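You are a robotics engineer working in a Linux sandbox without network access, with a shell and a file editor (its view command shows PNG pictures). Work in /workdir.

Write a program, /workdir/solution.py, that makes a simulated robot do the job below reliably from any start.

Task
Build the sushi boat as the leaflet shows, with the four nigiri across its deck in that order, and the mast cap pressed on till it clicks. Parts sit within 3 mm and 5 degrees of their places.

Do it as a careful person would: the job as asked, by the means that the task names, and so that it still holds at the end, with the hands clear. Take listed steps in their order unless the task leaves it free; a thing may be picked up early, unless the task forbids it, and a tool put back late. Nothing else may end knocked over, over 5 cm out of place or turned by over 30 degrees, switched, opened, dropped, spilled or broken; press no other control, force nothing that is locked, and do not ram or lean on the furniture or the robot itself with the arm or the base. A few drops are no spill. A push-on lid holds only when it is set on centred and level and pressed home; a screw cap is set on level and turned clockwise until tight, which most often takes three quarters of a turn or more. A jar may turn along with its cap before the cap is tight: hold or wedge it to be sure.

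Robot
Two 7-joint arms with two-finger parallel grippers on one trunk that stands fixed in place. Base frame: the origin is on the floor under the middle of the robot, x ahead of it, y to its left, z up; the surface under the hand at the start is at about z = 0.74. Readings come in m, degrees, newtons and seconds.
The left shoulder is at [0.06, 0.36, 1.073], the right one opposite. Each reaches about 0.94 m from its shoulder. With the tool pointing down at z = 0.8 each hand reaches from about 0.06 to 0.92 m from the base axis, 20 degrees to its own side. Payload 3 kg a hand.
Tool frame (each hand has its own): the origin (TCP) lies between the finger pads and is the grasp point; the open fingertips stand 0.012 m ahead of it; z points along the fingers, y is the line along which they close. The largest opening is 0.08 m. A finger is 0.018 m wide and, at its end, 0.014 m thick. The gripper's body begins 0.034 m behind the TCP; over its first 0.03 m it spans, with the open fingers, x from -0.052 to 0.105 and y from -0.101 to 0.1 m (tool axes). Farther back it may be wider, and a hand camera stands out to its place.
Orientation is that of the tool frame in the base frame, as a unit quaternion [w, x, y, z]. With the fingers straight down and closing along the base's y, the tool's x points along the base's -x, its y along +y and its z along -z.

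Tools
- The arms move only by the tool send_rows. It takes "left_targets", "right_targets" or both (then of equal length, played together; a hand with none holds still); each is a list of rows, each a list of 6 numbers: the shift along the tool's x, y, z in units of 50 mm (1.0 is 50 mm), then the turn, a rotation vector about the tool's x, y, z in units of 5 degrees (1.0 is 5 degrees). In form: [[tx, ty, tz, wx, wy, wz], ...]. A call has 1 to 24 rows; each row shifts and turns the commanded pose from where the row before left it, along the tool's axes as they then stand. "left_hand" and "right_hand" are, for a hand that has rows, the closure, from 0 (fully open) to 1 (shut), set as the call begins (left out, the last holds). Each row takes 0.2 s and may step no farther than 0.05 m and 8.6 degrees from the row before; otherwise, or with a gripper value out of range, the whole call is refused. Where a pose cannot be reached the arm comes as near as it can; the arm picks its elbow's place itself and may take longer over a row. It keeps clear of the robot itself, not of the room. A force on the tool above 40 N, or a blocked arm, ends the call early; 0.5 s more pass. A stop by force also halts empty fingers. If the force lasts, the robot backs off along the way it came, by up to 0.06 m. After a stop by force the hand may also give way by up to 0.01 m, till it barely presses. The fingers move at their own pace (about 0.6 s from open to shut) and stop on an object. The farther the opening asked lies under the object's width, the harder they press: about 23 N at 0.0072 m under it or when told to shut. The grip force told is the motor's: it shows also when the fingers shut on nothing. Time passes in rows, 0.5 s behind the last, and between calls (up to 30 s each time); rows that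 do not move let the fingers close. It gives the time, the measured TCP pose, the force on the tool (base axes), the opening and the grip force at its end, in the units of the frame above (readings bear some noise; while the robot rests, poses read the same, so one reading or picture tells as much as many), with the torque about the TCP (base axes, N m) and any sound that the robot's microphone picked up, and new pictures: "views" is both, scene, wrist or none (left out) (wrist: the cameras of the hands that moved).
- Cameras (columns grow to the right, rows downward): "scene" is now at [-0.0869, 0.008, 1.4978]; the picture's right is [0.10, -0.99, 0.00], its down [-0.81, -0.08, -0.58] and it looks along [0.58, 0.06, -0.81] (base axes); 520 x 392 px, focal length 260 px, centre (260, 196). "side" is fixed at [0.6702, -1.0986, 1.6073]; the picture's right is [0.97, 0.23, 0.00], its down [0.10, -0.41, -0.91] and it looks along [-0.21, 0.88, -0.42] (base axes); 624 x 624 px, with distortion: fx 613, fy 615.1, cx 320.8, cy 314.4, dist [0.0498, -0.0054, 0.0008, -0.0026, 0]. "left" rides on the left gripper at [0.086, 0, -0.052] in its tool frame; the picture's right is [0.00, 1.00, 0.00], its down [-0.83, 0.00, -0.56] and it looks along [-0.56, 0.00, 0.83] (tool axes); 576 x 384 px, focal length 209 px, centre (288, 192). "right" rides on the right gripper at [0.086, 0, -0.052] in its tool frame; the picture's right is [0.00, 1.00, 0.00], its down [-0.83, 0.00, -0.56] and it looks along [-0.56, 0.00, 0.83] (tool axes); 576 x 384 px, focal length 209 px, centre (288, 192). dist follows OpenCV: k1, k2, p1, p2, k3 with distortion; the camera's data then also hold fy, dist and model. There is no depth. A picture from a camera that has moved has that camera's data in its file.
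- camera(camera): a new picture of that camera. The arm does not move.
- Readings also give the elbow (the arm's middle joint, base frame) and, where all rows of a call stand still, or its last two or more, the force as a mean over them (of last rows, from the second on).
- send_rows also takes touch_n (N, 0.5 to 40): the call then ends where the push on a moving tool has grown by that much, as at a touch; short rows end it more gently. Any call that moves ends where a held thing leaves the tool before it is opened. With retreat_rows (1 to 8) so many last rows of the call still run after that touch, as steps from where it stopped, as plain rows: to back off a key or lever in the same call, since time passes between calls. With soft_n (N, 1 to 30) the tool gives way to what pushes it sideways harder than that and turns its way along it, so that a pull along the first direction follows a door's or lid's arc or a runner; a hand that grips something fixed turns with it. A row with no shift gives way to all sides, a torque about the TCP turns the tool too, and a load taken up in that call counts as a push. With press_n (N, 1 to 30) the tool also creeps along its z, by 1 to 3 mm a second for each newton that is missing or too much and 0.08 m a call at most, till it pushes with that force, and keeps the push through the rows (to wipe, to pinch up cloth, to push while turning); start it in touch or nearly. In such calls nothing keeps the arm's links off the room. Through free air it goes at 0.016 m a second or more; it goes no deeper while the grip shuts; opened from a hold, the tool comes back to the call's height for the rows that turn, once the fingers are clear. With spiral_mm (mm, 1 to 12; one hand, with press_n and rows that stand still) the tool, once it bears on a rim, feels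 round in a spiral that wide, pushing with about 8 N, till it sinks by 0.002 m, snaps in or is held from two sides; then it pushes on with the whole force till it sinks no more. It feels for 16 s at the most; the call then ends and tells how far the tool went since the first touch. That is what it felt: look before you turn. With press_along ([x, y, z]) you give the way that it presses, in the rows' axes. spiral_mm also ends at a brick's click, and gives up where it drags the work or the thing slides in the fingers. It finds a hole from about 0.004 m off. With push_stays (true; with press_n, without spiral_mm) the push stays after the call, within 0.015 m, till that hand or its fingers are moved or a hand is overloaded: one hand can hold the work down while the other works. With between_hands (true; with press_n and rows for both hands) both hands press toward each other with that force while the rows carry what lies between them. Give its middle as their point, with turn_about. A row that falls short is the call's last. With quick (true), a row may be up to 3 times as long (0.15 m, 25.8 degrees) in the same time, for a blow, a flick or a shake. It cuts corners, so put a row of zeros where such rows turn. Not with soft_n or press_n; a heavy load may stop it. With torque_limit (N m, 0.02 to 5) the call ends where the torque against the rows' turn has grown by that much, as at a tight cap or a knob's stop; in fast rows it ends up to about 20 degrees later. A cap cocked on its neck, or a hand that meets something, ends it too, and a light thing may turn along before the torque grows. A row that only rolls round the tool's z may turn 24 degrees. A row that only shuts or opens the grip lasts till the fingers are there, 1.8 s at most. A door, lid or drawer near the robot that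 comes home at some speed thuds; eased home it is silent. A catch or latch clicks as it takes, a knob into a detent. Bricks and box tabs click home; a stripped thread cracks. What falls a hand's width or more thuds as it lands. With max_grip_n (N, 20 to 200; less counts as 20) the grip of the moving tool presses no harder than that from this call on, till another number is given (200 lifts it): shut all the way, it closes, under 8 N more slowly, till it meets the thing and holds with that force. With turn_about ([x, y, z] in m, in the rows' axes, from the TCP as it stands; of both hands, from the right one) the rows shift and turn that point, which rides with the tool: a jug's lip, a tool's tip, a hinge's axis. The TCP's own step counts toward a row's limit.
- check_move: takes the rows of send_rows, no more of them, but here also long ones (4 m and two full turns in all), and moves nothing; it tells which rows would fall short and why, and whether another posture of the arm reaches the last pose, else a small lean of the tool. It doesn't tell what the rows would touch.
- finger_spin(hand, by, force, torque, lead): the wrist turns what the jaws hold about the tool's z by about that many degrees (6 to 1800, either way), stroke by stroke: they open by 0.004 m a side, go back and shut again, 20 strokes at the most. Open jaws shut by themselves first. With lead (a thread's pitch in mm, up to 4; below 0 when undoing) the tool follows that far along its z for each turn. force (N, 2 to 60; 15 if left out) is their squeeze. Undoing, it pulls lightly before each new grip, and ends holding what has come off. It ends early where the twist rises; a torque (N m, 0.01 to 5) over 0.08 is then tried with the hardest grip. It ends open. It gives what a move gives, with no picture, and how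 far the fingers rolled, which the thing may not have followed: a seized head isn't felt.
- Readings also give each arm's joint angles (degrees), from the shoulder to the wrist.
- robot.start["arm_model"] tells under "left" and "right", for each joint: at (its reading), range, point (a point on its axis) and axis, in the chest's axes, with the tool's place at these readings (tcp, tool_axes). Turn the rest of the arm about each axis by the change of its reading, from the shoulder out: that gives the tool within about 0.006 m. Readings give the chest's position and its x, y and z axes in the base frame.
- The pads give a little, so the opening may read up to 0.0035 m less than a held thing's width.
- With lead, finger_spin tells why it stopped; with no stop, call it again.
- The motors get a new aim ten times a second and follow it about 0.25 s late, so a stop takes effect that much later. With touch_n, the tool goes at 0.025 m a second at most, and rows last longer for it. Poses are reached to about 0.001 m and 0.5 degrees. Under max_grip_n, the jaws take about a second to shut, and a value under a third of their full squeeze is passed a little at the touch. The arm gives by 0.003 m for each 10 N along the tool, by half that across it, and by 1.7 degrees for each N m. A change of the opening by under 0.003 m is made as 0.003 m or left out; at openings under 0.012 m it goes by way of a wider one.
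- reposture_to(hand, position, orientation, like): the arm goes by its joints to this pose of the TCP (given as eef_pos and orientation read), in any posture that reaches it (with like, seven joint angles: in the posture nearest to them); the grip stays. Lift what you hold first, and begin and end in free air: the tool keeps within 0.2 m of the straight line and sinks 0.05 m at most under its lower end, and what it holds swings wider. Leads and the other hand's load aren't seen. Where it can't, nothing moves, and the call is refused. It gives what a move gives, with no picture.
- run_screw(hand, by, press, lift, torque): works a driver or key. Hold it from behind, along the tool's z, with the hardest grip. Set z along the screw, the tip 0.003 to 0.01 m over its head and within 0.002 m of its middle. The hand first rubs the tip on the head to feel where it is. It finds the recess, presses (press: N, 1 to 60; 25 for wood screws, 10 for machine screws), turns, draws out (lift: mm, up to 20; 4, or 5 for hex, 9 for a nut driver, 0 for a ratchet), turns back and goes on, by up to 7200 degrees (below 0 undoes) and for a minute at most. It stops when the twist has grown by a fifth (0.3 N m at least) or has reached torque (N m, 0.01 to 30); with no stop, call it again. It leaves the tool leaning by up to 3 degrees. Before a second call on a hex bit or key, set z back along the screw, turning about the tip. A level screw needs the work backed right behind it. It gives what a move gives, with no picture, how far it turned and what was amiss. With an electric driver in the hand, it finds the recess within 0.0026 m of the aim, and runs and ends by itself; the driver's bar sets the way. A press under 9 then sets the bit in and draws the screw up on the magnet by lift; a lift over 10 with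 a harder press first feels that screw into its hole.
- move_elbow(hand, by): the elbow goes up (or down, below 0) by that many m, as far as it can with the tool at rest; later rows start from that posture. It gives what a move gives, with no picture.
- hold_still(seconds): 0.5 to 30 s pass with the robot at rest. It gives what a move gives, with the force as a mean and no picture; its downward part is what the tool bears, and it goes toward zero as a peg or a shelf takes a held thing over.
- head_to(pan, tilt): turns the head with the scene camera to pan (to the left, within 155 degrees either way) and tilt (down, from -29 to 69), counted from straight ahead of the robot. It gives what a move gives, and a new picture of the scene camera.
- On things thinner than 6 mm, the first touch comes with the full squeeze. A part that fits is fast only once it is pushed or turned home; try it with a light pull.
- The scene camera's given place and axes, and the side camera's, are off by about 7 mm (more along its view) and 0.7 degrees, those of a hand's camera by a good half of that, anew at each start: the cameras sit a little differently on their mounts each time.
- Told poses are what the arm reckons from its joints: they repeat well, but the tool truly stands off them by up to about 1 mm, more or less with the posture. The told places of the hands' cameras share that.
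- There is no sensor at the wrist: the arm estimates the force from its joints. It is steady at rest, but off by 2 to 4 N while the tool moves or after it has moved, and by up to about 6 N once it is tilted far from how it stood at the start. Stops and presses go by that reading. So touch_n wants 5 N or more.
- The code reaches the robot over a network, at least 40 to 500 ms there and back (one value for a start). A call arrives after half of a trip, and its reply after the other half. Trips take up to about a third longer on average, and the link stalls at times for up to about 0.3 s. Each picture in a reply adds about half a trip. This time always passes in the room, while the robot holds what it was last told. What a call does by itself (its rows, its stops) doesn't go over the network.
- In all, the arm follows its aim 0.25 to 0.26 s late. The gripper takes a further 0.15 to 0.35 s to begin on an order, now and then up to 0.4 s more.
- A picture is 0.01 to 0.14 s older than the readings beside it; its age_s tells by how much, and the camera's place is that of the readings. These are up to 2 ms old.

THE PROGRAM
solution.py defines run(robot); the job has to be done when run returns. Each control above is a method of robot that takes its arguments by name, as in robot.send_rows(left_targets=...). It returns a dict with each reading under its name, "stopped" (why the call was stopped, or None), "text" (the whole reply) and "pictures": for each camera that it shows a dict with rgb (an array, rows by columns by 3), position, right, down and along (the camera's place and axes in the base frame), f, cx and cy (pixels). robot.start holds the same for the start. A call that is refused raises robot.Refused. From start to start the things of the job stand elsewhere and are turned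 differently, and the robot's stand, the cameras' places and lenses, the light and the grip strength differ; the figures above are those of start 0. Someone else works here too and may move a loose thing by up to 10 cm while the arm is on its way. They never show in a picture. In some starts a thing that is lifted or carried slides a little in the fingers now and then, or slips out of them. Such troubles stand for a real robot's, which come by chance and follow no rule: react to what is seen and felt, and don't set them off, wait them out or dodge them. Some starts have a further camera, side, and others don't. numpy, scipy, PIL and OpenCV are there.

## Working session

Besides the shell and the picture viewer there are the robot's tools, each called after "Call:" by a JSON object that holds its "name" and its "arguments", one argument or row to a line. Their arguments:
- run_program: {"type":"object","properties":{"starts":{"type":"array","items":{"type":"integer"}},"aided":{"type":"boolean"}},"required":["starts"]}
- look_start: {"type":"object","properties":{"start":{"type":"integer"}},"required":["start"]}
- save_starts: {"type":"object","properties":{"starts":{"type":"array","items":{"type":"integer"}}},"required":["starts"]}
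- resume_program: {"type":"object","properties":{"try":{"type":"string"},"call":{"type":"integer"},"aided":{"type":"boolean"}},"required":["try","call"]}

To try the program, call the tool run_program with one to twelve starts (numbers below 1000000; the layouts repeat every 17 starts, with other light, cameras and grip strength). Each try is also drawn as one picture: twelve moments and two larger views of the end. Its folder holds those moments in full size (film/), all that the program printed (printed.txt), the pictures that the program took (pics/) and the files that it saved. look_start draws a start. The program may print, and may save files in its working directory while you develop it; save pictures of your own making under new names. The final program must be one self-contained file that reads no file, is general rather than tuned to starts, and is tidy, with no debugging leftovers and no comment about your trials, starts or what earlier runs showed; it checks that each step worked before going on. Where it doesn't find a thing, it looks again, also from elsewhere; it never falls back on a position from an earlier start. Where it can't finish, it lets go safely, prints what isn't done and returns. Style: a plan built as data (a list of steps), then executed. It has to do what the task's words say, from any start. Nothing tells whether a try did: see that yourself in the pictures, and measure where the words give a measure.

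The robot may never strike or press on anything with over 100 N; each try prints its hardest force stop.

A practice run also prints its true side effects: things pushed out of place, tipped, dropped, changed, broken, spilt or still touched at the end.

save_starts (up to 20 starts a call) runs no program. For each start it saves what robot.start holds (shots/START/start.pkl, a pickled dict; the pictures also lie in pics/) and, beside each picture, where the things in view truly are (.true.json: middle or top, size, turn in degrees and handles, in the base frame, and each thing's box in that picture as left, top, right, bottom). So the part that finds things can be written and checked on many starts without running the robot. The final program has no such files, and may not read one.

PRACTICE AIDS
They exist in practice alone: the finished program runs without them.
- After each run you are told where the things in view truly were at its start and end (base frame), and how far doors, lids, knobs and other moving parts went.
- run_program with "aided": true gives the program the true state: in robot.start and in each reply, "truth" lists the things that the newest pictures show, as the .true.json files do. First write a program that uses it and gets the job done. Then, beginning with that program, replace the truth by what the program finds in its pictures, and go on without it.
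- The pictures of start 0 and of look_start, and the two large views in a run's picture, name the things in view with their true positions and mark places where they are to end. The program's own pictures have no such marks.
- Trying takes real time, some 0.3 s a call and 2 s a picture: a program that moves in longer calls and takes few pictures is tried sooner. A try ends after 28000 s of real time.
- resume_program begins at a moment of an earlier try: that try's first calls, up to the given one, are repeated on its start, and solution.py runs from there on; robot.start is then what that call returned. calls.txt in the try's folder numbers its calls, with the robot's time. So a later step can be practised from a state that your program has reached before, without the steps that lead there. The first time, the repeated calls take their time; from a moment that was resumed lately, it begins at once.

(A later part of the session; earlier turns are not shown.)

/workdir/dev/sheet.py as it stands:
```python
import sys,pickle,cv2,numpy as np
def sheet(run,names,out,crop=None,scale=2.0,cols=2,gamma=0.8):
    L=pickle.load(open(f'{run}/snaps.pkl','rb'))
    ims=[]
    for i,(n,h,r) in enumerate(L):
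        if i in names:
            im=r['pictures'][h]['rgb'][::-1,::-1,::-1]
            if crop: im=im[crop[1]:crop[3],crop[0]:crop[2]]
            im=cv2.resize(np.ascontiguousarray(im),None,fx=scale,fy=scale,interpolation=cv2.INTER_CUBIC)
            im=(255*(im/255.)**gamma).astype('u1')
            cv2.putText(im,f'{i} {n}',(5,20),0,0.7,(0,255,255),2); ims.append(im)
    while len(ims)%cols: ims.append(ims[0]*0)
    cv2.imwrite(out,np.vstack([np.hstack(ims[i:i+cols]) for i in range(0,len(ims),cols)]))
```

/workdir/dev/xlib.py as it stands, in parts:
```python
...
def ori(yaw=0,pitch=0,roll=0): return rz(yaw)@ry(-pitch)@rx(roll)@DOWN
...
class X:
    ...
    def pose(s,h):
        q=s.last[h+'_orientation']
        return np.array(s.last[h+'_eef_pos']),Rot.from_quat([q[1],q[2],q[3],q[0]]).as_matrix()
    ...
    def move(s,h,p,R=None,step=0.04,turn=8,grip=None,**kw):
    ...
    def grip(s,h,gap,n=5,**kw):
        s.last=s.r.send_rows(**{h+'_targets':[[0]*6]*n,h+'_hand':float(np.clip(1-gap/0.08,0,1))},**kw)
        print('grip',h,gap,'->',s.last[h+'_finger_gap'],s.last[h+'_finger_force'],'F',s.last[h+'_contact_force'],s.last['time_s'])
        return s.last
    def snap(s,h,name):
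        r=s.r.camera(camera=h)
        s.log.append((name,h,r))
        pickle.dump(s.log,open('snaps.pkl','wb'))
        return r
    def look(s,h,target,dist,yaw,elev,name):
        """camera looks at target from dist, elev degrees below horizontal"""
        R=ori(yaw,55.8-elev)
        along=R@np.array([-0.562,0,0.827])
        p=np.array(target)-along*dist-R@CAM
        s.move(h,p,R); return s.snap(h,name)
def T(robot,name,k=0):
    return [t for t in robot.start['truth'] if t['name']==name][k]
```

View /workdir/v/a.png

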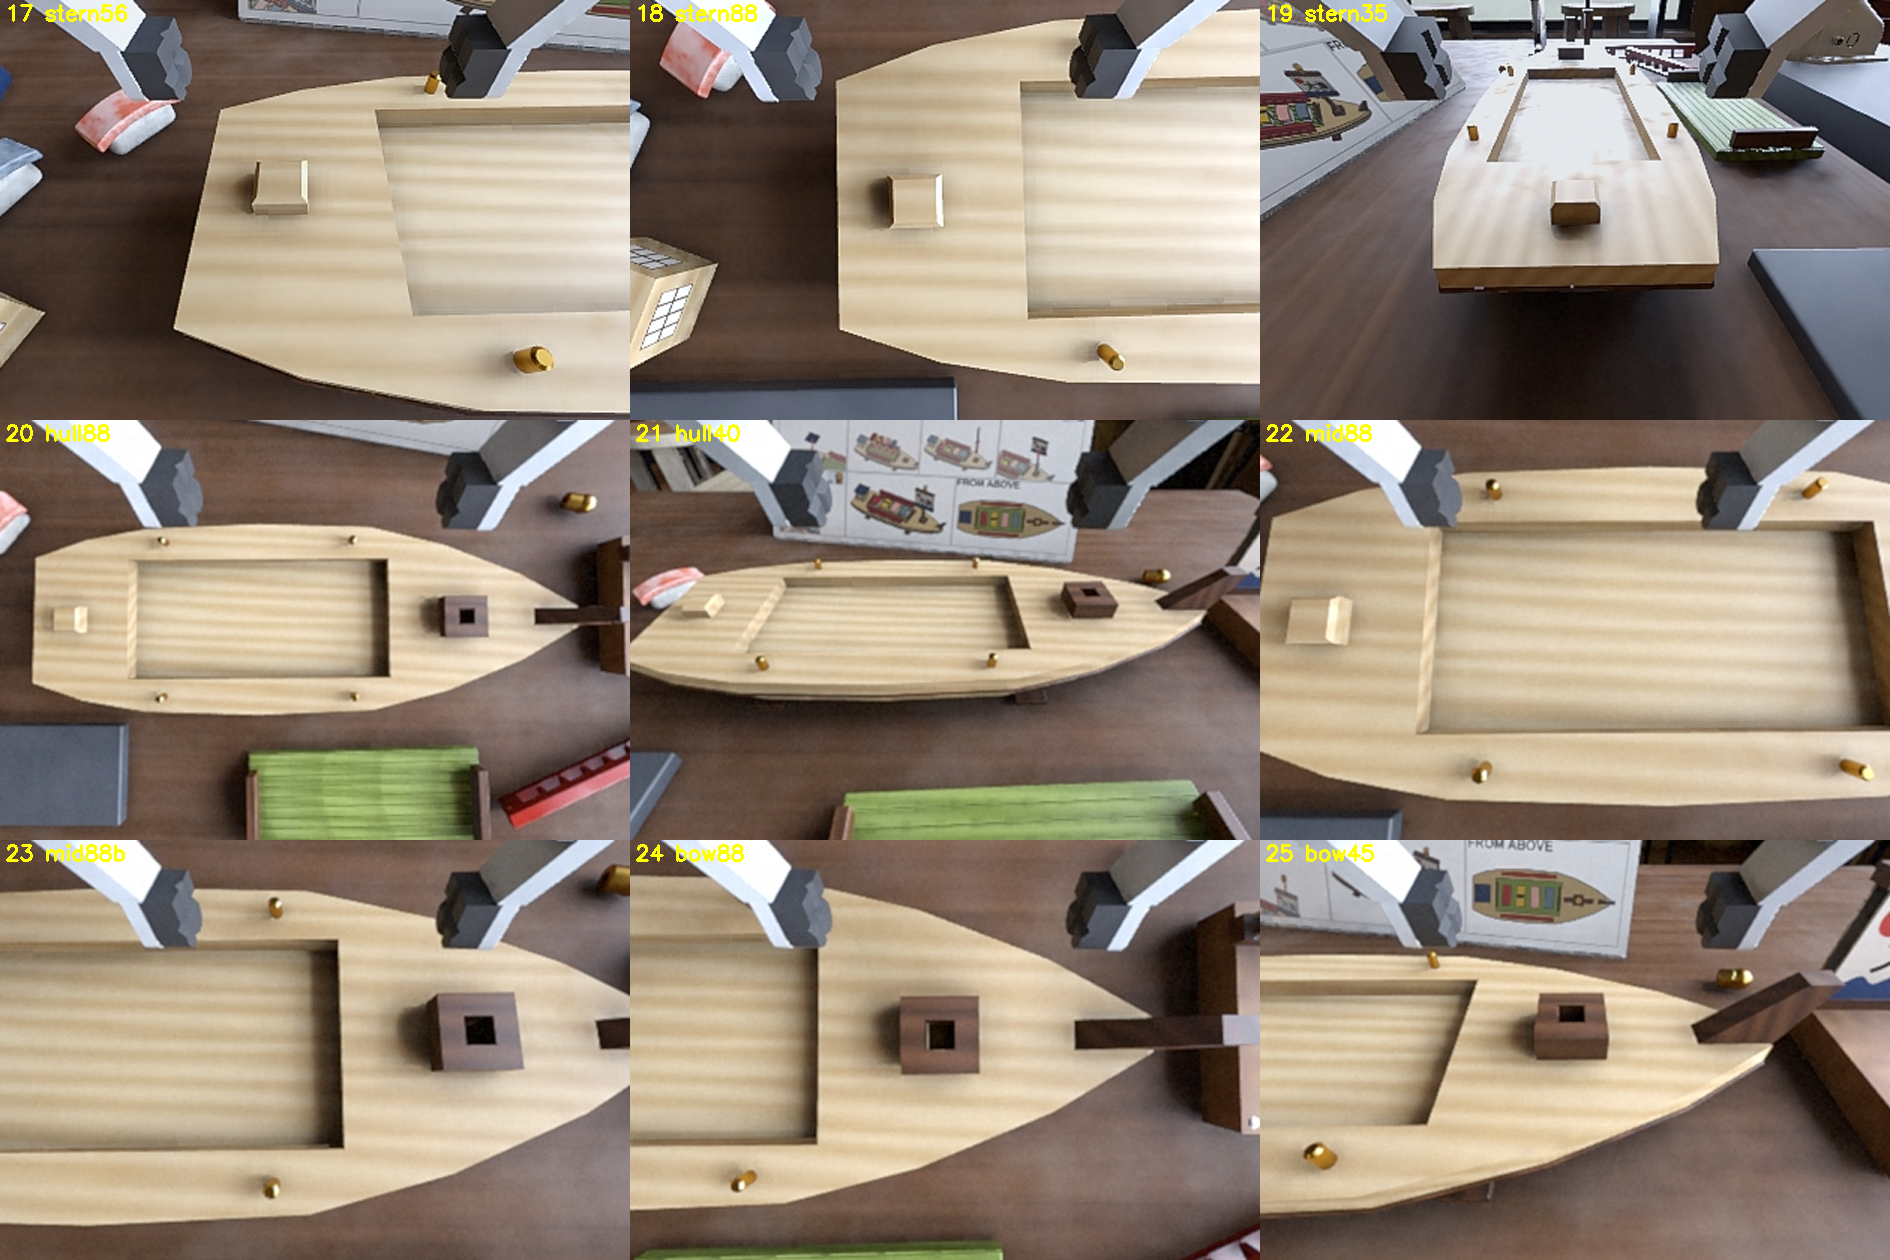

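View /workdir/v/b.png

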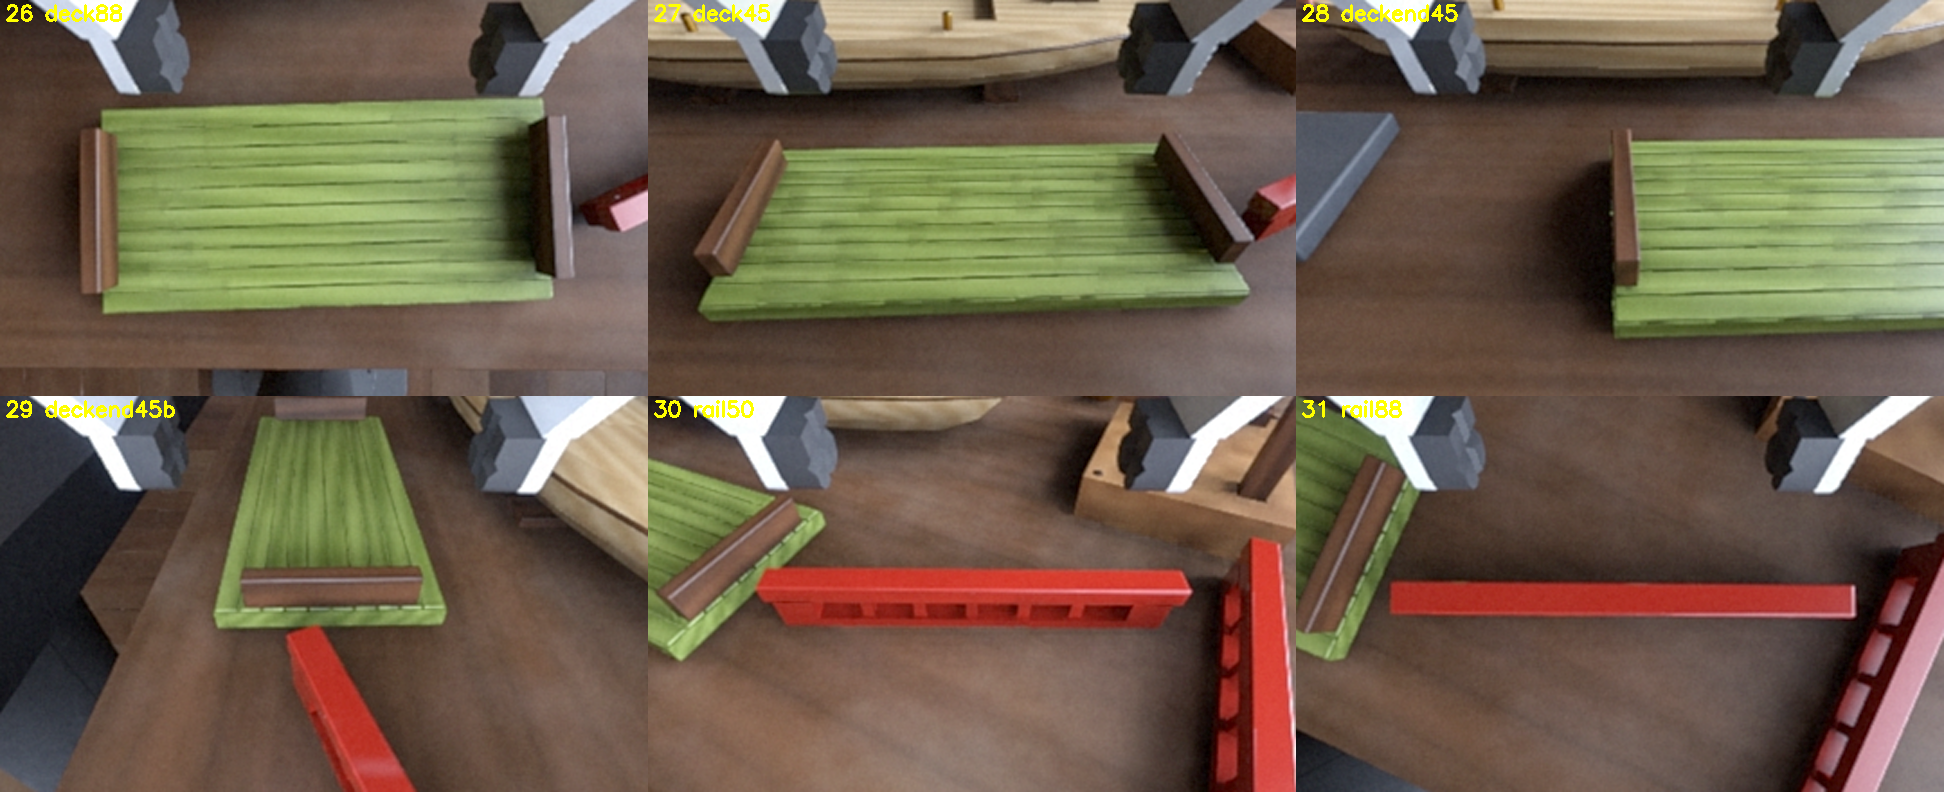

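View /workdir/v/c.png

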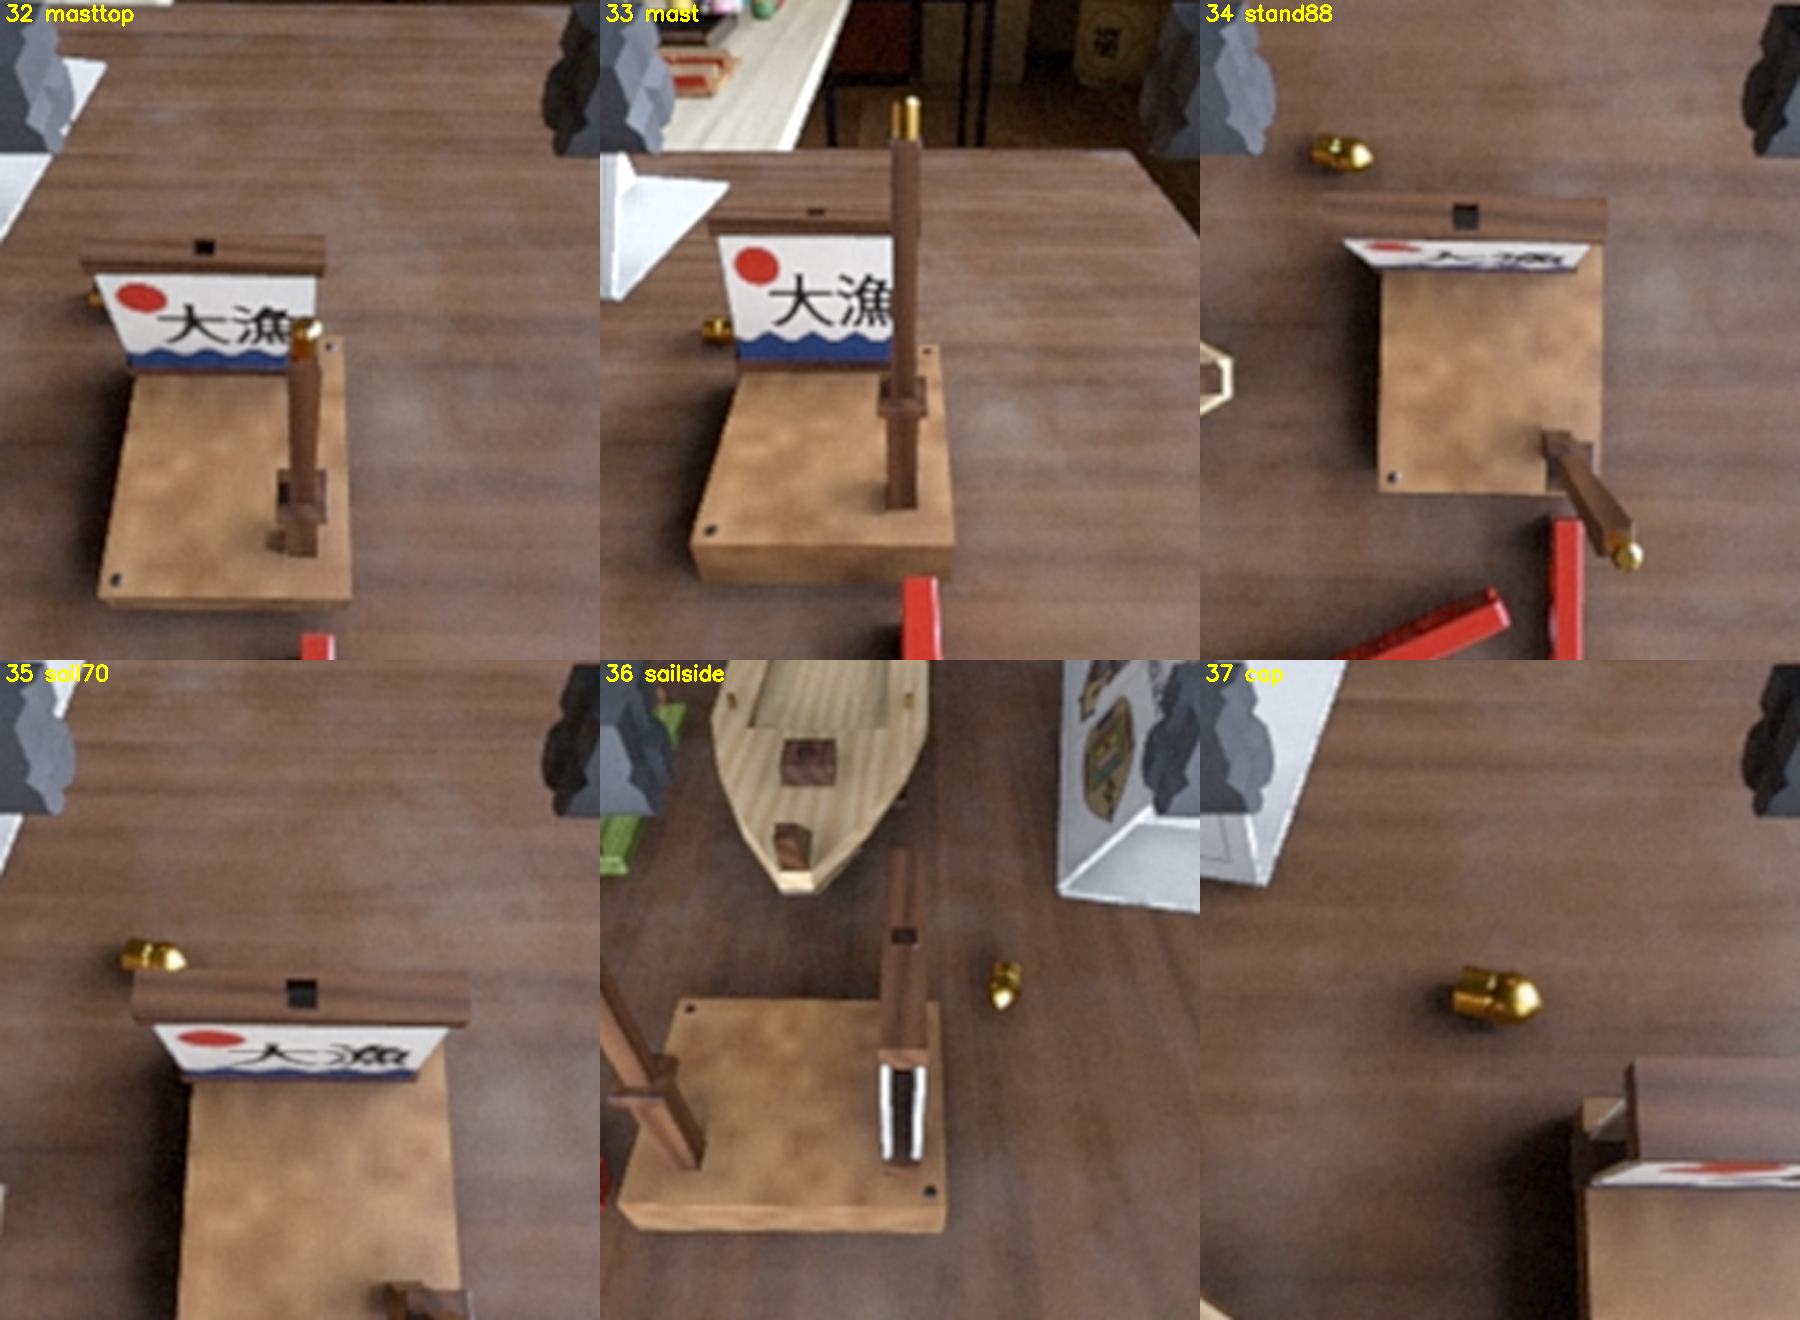

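```bash
cd /workdir && cat > dev/e3.py <<'EOF'
def run(robot):
    x=X(robot)
    def rep(h,p,R,like=None):
        q=Rot.from_matrix(R).as_quat(); kw={} if like is None else {'like':like}
        try:
            x.last=robot.reposture_to(hand=h,position=[float(v) for v in p],orientation=[float(v) for v in (q[3],q[0],q[1],q[2])],**kw)
        except robot.Refused as e:
            print('refused',e); return False
        p1,R1=x.pose(h)
        print('rep',np.round((p1-p)*1000,1),round(np.degrees(Rot.from_matrix(R1.T@R).magnitude()),2),x.last['time_s'],x.last[h+'_joint angles'])
        return True
    def both(name):
        r=x.snap('left',name)
    # small steps
    p0,R0=x.pose('right')
    for row in ([0]*6,[0]*6,[0.004,0,0,0,0,0],[0.004,0,0,0,0,0],[0.004,0,0,0,0,0],[0.01,0,0,0,0,0],[0.01,0,0,0,0,0],[0.02,0,0,0,0,0],[0]*6,[-0.01,0,0,0,0,0],[-0.01,0,0,0,0,0],[-0.01,0,0,0,0,0],[0,0,0.5,0,0,0],[0]*6,[0]*6,[0,0,0,0,0,0.05],[0,0,0,0,0,0.05],[0,0,0,0,0,0.05],[0,0,0,0,0,0.2],[0]*6):
        x.last=robot.send_rows(right_targets=[row])
        p,R=x.pose('right')
        print(row,np.round(R0.T@(p-p0)*1000,2),np.round(np.degrees(Rot.from_matrix(R0.T@R).as_rotvec()),2),x.last['time_s'])
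    c=np.array([0.5,-0.1,1.1])
    rep('right',c,ori(0),[20,0,0,120,0,60,20])
    x.move('left',[0.5,0.35,1.15],ori(-90,0))
    x.look('left',c+[0,0,0.06],0.30,-90,10,'g0')
    for yaw in (45,90,180):
        x.move('right',c,ori(yaw)); both(f'g{yaw}')
    x.move('right',c,ori(90))
    x.look('left',c+[0,0,0.02],0.2,-90,0,'g90close')
    x.grip('right',0.03); both('g90_30')
    x.grip('right',0.0); both('g90_0')
    x.grip('right',0.08)
    x.look('left',c+[0,0,0.06],0.30,-90,10,'g90b')
    x.move('right',c,ori(90,75)); both('gbottom')
    x.move('right',c,ori(0,0))
    x.move('left',[0.45,0.45,1.05],ori(0))
    print(robot.check_move(right_targets=[[0,0,1,0,0,0],[-12,0,0,0,0,0]])['text'])
    for g in (0.08,0.06,0.04,0.02,0.0):
        x.grip('right',g); x.snap('right',f'f{g}')
    print(x.last['text'])
EOF
cat dev/xlib.py dev/e3.py > solution.py
```

```text
(no output)
```

Call:
{"name": "run_program", "arguments": {
  "starts": [1]
}}

```text
start 1: the program ran to its end; ended at 72 s after 55 calls; force stops 0; side effects: none; picture: runs/005_start1/film.png
truly, at the start (base frame, m): boat hull middle [0.557, 0.006, 0.782], turned -89.0 degrees; bamboo deck middle [0.379, -0.004, 0.754], turned -87.0 degrees; boat cabin middle [0.543, 0.298, 0.763], turned -140.0 degrees; cabin roof middle [0.445, 0.477, 0.756], turned 3.0 degrees; boat railing middle [0.487, -0.403, 0.752], turned -176.0 degrees; boat railing middle [0.395, -0.258, 0.752], turned -84.0 degrees; boat mast middle [0.525, -0.335, 0.834], turned -90.0 degrees; boat sail middle [0.61, -0.297, 0.809], turned -90.0 degrees; tuna nigiri middle [0.513, 0.484, 0.753], turned -160.0 degrees; omelette nigiri middle [0.371, 0.304, 0.765], turned 102.0 degrees; prawn nigiri middle [0.339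, 0.441, 0.753], turned -103.0 degrees; mackerel nigiri middle [0.648, 0.378, 0.753], turned 49.0 degrees; mast cap middle [0.67, -0.373, 0.749], turned -160.0 degrees; sushi slate middle [0.413, 0.283, 0.746], turned -89.0 degrees; sushi boat leaflet middle [0.838, 0.042, 0.873], turned -91.0 degrees
truly, at the end (base frame, m): boat hull middle [0.557, 0.006, 0.782], turned -89.0 degrees; bamboo deck middle [0.379, -0.004, 0.754], turned -87.0 degrees; boat cabin middle [0.543, 0.298, 0.763], turned -140.0 degrees; cabin roof middle [0.445, 0.477, 0.756], turned 3.0 degrees; boat railing middle [0.487, -0.403, 0.752], turned -176.0 degrees; boat railing middle [0.395, -0.258, 0.752], turned -84.0 degrees; boat mast middle [0.525, -0.335, 0.834], turned -90.0 degrees; boat sail middle [0.61, -0.297, 0.809], turned -90.0 degrees; tuna nigiri middle [0.513, 0.484, 0.753], turned -160.0 degrees; omelette nigiri middle [0.371, 0.304, 0.765], turned 102.0 degrees; prawn nigiri middle [0.339, 0.441, 0.753], turned -103.0 degrees; mackerel nigiri middle [0.648, 0.378, 0.753], turned 49.0 degrees; mast cap middle [0.67, -0.373, 0.749], turned -160.0 degrees; sushi slate middle [0.413, 0.283, 0.746], turned -89.0 degrees
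0.2  0.1  0.1] 0.34 F [-2.1, -0.2, -1.4] gap 0.0801 0.1 stop None t 34.0 [27.6, -7.4, 2.8, 122.7, 0.6, 64.8, -150.0]
move right [ 0.5 -0.1  1.1] err [0.1 0.1 0.4] 0.51 F [-1.2, -0.3, -0.8] gap 0.0801 0.1 stop None t 37.5 [22.4, -7.5, 7.9, 122.7, 1.2, 64.8, -59.8]
move left [0.5    0.0086 1.1619] err [-1.5 -0.1 -0.4] 0.47 F [2.0, 2.4, 1.9] gap 0.0801 0.0 stop None t 38.9 [40.2, -10.8, -11.1, 128.6, 64.6, 51.1, -100.3]
grip right 0.03 -> 0.03 0.0 F [-1.1, -0.5, -0.6] 41.6
grip right 0.0 -> 0.0 21.8 F [-1.1, -0.6, -0.5] 44.3
grip right 0.08 -> 0.0801 0.2 F [-1.3, -0.5, -0.5] 47.2
move left [0.5    0.0982 1.2375] err [-0.2  0.2 -0.2] 0.22 F [0.5, 1.9, 0.1] gap 0.0801 0.1 stop None t 48.6 [33.1, -19.5, -13.1, 124.3, 43.6, 63.7, -85.9]
move right [ 0.5 -0.1  1.1] err [-0.1  0.3  0.2] 0.52 F [-1.6, 5.6, -1.5] gap 0.0801 0.0 stop None t 51.7 [31.9, -9.0, -19.7, 139.6, 84.1, 68.9, -129.3]
move right [ 0.5 -0.1  1.1] err [ 0.  -0.3 -0.1] 0.26 F [-1.2, 0.8, -0.3] gap 0.0801 0.0 stop None t 56.0 [7.4, -8.0, 22.1, 122.7, 3.4, 64.9, 28.0]
move left [0.45 0.45 1.05] err [ 0.2 -0.7  0. ] 0.57 F [0.0, -0.9, 2.3] gap 0.0801 0.1 stop None t 59.3 [-10.9, -24.4, -2.0, 147.1, -0.7, 57.3, -12.0]
right hand would fall short: row 2 (row 2: the arm is stretched; short by 0.301 m and 0.0 degrees; no clear posture reaches the last pose from here)
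grip right 0.08 -> 0.0801 0.1 F [-1.0, 1.5, -1.9] 61.4
grip right 0.06 -> 0.0599 0.0 F [-1.1, 1.5, -1.8] 63.9
grip right 0.04 -> 0.04 0.0 F [-1.1, 1.4, -1.8] 66.4
grip right 0.02 -> 0.0199 0.1 F [-1.1, 1.5, -1.8] 68.9
grip right 0.0 -> 0.0 21.9 F [-1.2, 1.4, -1.8] 71.4
time_s: 71.4
left_eef_pos: [0.4497, 0.4498, 1.0493]
left_orientation: [0.0, -0.002, 1.0, -0.002]
left_contact_force: [-0.1, -0.5, 1.9]
left_mean force: [-0.05, -0.48, 1.87]
left_moment: [0.14, 0.02, 0.01]
left_finger_gap: 0.0801
left_finger_force: 0.0
left_joint angles: [-10.9, -24.5, -2.1, 147.2, -0.8, 57.3, -12.1]
left_elbow: [0.0049, 0.352, 1.395]
right_eef_pos: [0.5001, -0.1, 1.1003]
right_orientation: [-0.002, 0.0, 1.0, 0.001]
right_contact_force: [-1.2, 1.4, -1.8]
right_mean force: [-1.09, 1.46, -1.83]
right_moment: [-0.07, -0.14, 0.08]
right_finger_gap: 0.0
right_finger_force: 21.9
right_joint angles: [7.4, -8.0, 22.1, 122.7, 3.5, 64.9, 27.8]
right_elbow: [0.0869, -0.3251, 1.3971]
right joints allow a turn about the tool's z of: [90.0, -240.0]
chest position: [0.0, -0.0, 1.0729]
chest axes: [[1.0, 0.0, 0.0], [0.0, 1.0, 0.0], [0.0, 0.0, 1.0]]
head pan, tilt: [0.8, 52.5]
```

```bash
cd /workdir; python3 -c "
import sys; sys.path.insert(0,'dev')
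from sheet import *
r='runs/005_start1'
sheet(r,range(0,9),'v/a.png',crop=(128,22,448,342),scale=1.6,cols=3)
sheet(r,range(9,14),'v/b.png',crop=(48,0,528,160),scale=2,cols=2)
"
```

```text
(no output)
```

```bash
cd /workdir; head -26 runs/005_start1/printed.txt | cut -c1-160
```

```text
[0, 0, 0, 0, 0, 0] [0. 0. 0.] [0. 0. 0.] 1.4
[0, 0, 0, 0, 0, 0] [0. 0. 0.] [0. 0. 0.] 2.3
[0.004, 0, 0, 0, 0, 0] [0. 0. 0.] [0. 0. 0.] 3.3
[0.004, 0, 0, 0, 0, 0] [0. 0. 0.] [0. 0. 0.] 4.2
[0.004, 0, 0, 0, 0, 0] [ 0.9 -0.3  0.1] [0. 0. 0.] 5.1
[0.01, 0, 0, 0, 0, 0] [ 0.8 -0.3  0. ] [0. 0. 0.] 6.1
[0.01, 0, 0, 0, 0, 0] [ 1.9 -0.3  0.4] [0. 0. 0.] 7.0
[0.02, 0, 0, 0, 0, 0] [ 3.  -0.3  0.3] [0. 0. 0.] 8.0
[0, 0, 0, 0, 0, 0] [ 2.9 -0.2  0.1] [0. 0. 0.] 8.9
[-0.01, 0, 0, 0, 0, 0] [1.8 0.2 0.1] [0. 0. 0.] 9.9
[-0.01, 0, 0, 0, 0, 0] [1.9 0.2 0.1] [0. 0. 0.] 10.8
[-0.01, 0, 0, 0, 0, 0] [ 0.8  0.  -0.1] [ 0.   -0.11  0.  ] 11.7
[0, 0, 0.5, 0, 0, 0] [ 0.7  0.1 24.7] [0. 0. 0.] 12.6
[0, 0, 0, 0, 0, 0] [ 0.6  0.1 25.2] [0. 0. 0.] 13.6
[0, 0, 0, 0, 0, 0] [ 0.6  0.1 25.2] [0. 0. 0.] 14.5
[0, 0, 0, 0, 0, 0.05] [ 0.6  0.1 25.2] [0. 0. 0.] 15.5
[0, 0, 0, 0, 0, 0.05] [ 0.6  0.1 25.2] [0.   0.   0.57] 16.4
[0, 0, 0, 0, 0, 0.05] [ 0.6  0.1 25.2] [0.   0.   0.57] 17.4
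[0, 0, 0, 0, 0, 0.2] [ 0.6  0.1 25.2] [0.   0.   1.49] 18.3
[0, 0, 0, 0, 0, 0] [ 0.6  0.1 25.2] [0.   0.   1.49] 19.2
rep [-0.2  0.4 -0.3] 0.34 20.6 [18.4, -7.7, 11.8, 123.0, 1.7, 64.3, 29.5]
move left [0.5  0.35 1.15] err [-0.5 -0.7 -0.3] 0.24 F [-1.1, -1.3, 0.1] gap 0.0801 0.1 stop None t 23.7 [17.3, -22.3, -14.0, 129.6, -5.3, 72.0, -83.9]
move left [0.5    0.0982 1.2375] err [ 0.6 -0.4  0.5] 0.43 F [-0.2, 2.8, 1.1] gap 0.0801 0.0 stop None t 25.9 [33.3, -19.2, -13.2, 123.7, 42.9, 64.0, -85.2]
move right [ 0.5 -0.1  1.1] err [-0.1  0.3  0.1] 0.47 F [-1.9, 1.1, 0.5] gap 0.0801 0.0 stop None t 28.2 [20.8, -7.5, 9.5, 122.7, 1.1, 64.8, -15.7]
move right [ 0.5 -0.1  1.1] err [-0.2  0.2  0.3] 0.24 F [-2.3, 1.1, 0.3] gap 0.0801 0.0 stop None t 30.5 [23.1, -7.6, 7.3, 122.9, 0.8, 64.6, -59.9]
move right [ 0.5 -0.1  1.1] err [-0.2  0.1  0.1] 0.34 F [-2.1, -0.2, -1.4] gap 0.0801 0.1 stop None t 34.0 [27.6, -7.4, 2.8, 122.7, 0.6, 64.8, -150.0]
```

View /workdir/v/a.png

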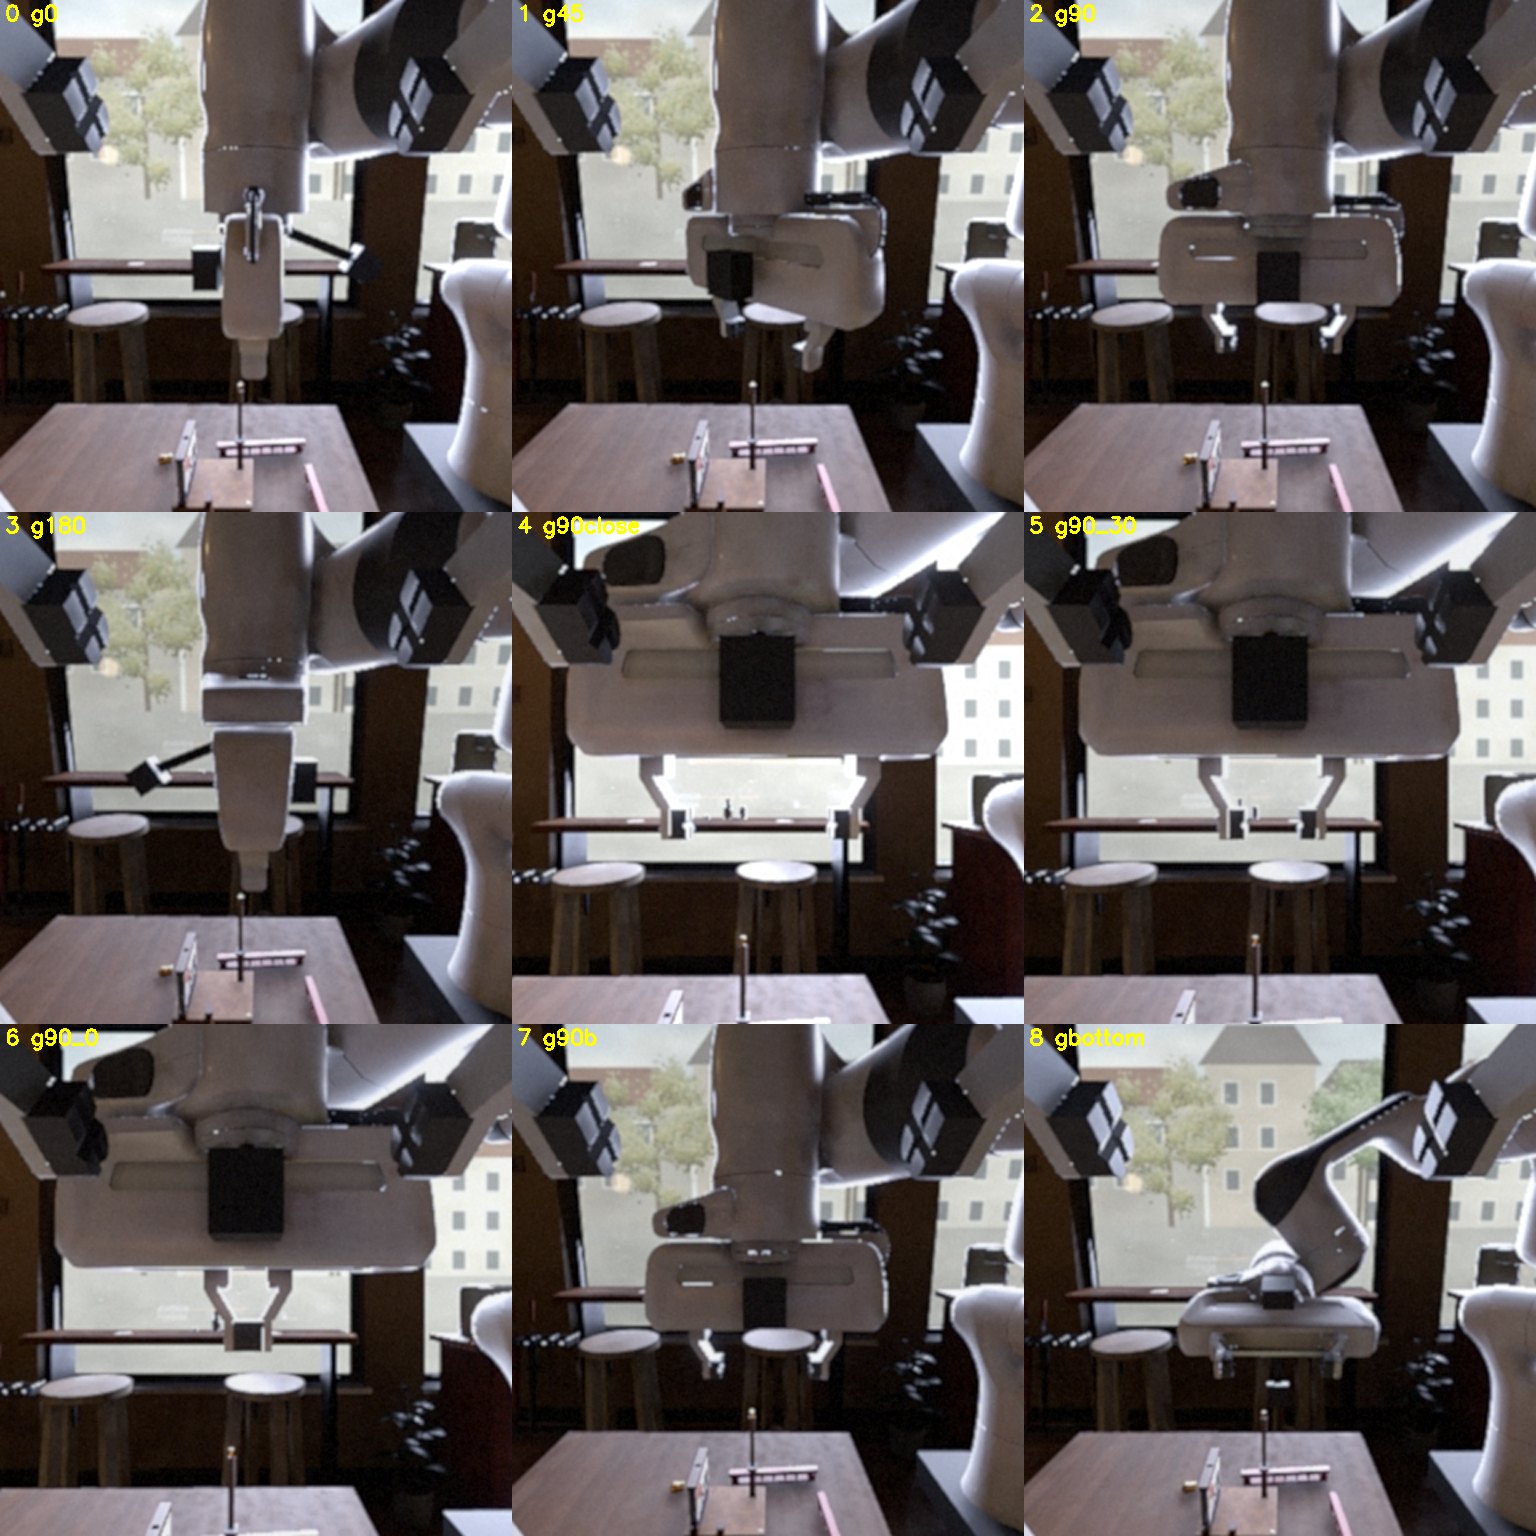

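View /workdir/v/b.png

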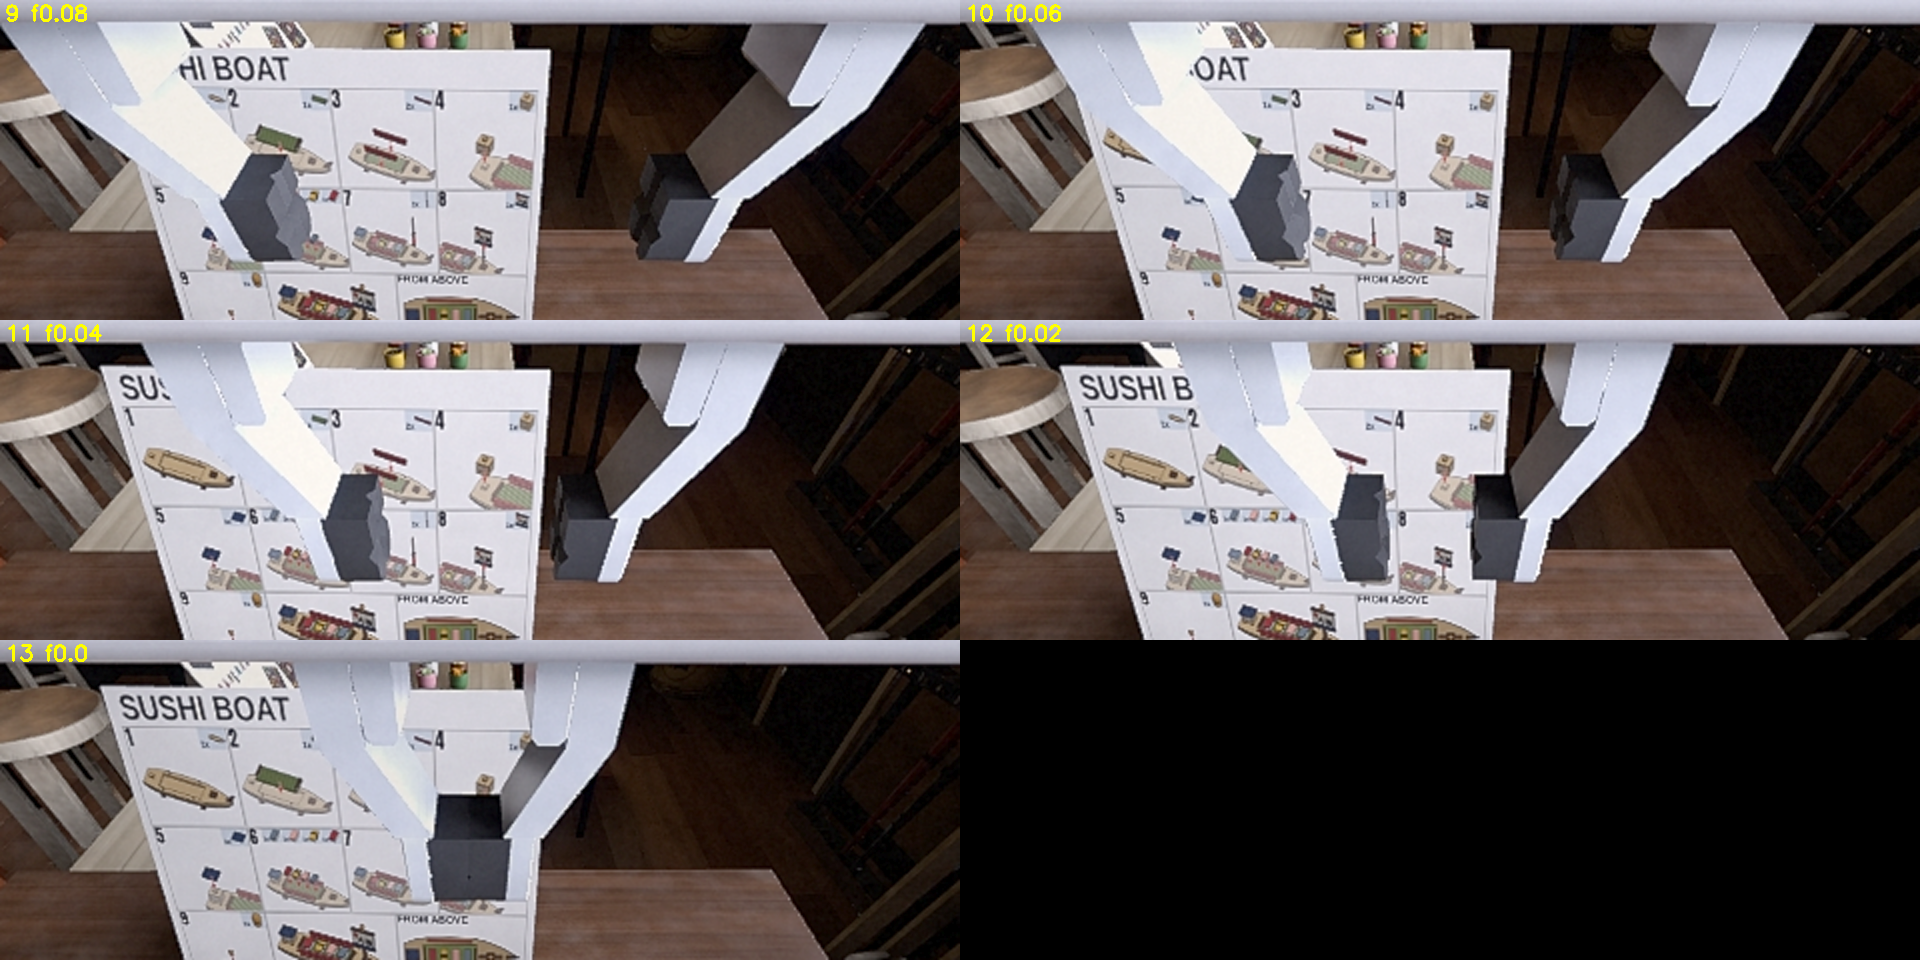

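```bash
cd /workdir && cat > dev/sharp.py <<'EOF'
import cv2,numpy as np
for s in range(17):
    o=[]
    for h in ('left','right'):
        g=cv2.imread(f'shots/{s}/pics/000_{h}.png',0).astype('f4')
        a=np.abs(cv2.Sobel(g,-1,1,0,ksize=1)); b=np.abs(cv2.Sobel(cv2.GaussianBlur(g,(0,0),1.5),-1,1,0,ksize=1))
        o.append((round(float(np.percentile(a,99.7)/np.percentile(b,99.7)),2),round(float(np.median(np.abs(g-cv2.blur(g,(3,3))))),2),int(g.mean())))
    print(s,o)
EOF
python3 dev/sharp.py
cat > dev/ortho.py <<'EOF'
import pickle,cv2,numpy as np
def ortho(p,o,ex,ey,xr,yr,res=0.0005,grid=0.01):
    u,v=np.meshgrid(np.arange(xr[0],xr[1],res),np.arange(yr[1],yr[0],-res))
    P=np.array(o)+u[...,None]*np.array(ex)+v[...,None]*np.array(ey)-p['position']
    z=P@p['along']; mx=p['cx']-.5+p['f']*(P@p['right'])/z; my=p['cy']-.5+p['f']*(P@p['down'])/z
    im=cv2.remap(p['rgb'][...,::-1].copy(),mx.astype('f4'),my.astype('f4'),cv2.INTER_CUBIC)
    if grid:
        ov=im.copy()
        for k in range(int(np.ceil(xr[0]/grid)),int(xr[1]/grid)+1):
            x=int(round((k*grid-xr[0])/res)); cv2.line(ov,(x,0),(x,9999),(255,255,0),1)
            if k%2==0: cv2.putText(im,f'{k*grid*1000:.0f}',(x+1,10),0,0.35,(0,255,255),1);cv2.putText(ov,f'{k*grid*1000:.0f}',(x+1,10),0,0.35,(0,255,255),1)
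        for k in range(int(np.ceil(yr[0]/grid)),int(yr[1]/grid)+1):
            y=int(round((yr[1]-k*grid)/res)); cv2.line(ov,(0,y),(9999,y),(255,255,0),1)
            if k%2==0: cv2.putText(im,f'{k*grid*1000:.0f}',(0,y-1),0,0.35,(0,255,255),1);cv2.putText(ov,f'{k*grid*1000:.0f}',(0,y-1),0,0.35,(0,255,255),1)
        im=cv2.addWeighted(im,0.75,ov,0.25,0)
    return im
EOF
python3 -c "
import sys; sys.path.insert(0,'dev')
from ortho import *
L=pickle.load(open('runs/004_start0/snaps.pkl','rb'))
a=np.radians(-89); ex=[np.cos(a),np.sin(a),0]; ey=[-np.sin(a),np.cos(a),0]
im=ortho(L[20][2]['pictures']['right'],[0.5,0.017,0.79],ex,ey,(-0.24,0.24),(-0.09,0.09),res=0.00027)
cv2.imwrite('v/a.png',im)
"
```

```text
0 [(2.39, 0.89, 86), (1.86, 1.22, 106)]
1 [(1.64, 1.0, 92), (2.48, 1.11, 98)]
2 [(2.58, 1.44, 90), (2.68, 1.22, 97)]
3 [(2.0, 1.33, 85), (1.73, 1.44, 83)]
4 [(2.33, 1.44, 104), (1.97, 1.33, 107)]
5 [(2.19, 0.89, 95), (1.66, 1.22, 111)]
6 [(1.86, 0.78, 99), (2.21, 1.22, 76)]
7 [(2.01, 0.78, 89), (1.95, 0.89, 89)]
8 [(1.68, 0.78, 97), (2.22, 1.44, 72)]
9 [(1.53, 1.11, 114), (1.79, 0.67, 115)]
10 [(2.0, 1.33, 99), (1.68, 1.33, 75)]
11 [(2.19, 0.89, 101), (2.44, 1.22, 93)]
12 [(2.68, 1.22, 85), (1.99, 1.44, 92)]
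13 [(1.98, 0.78, 100), (2.08, 1.22, 120)]
14 [(1.81, 1.0, 113), (2.43, 1.11, 111)]
15 [(1.98, 1.22, 98), (2.36, 1.22, 121)]
16 [(1.77, 0.67, 80), (2.02, 1.33, 90)]
```

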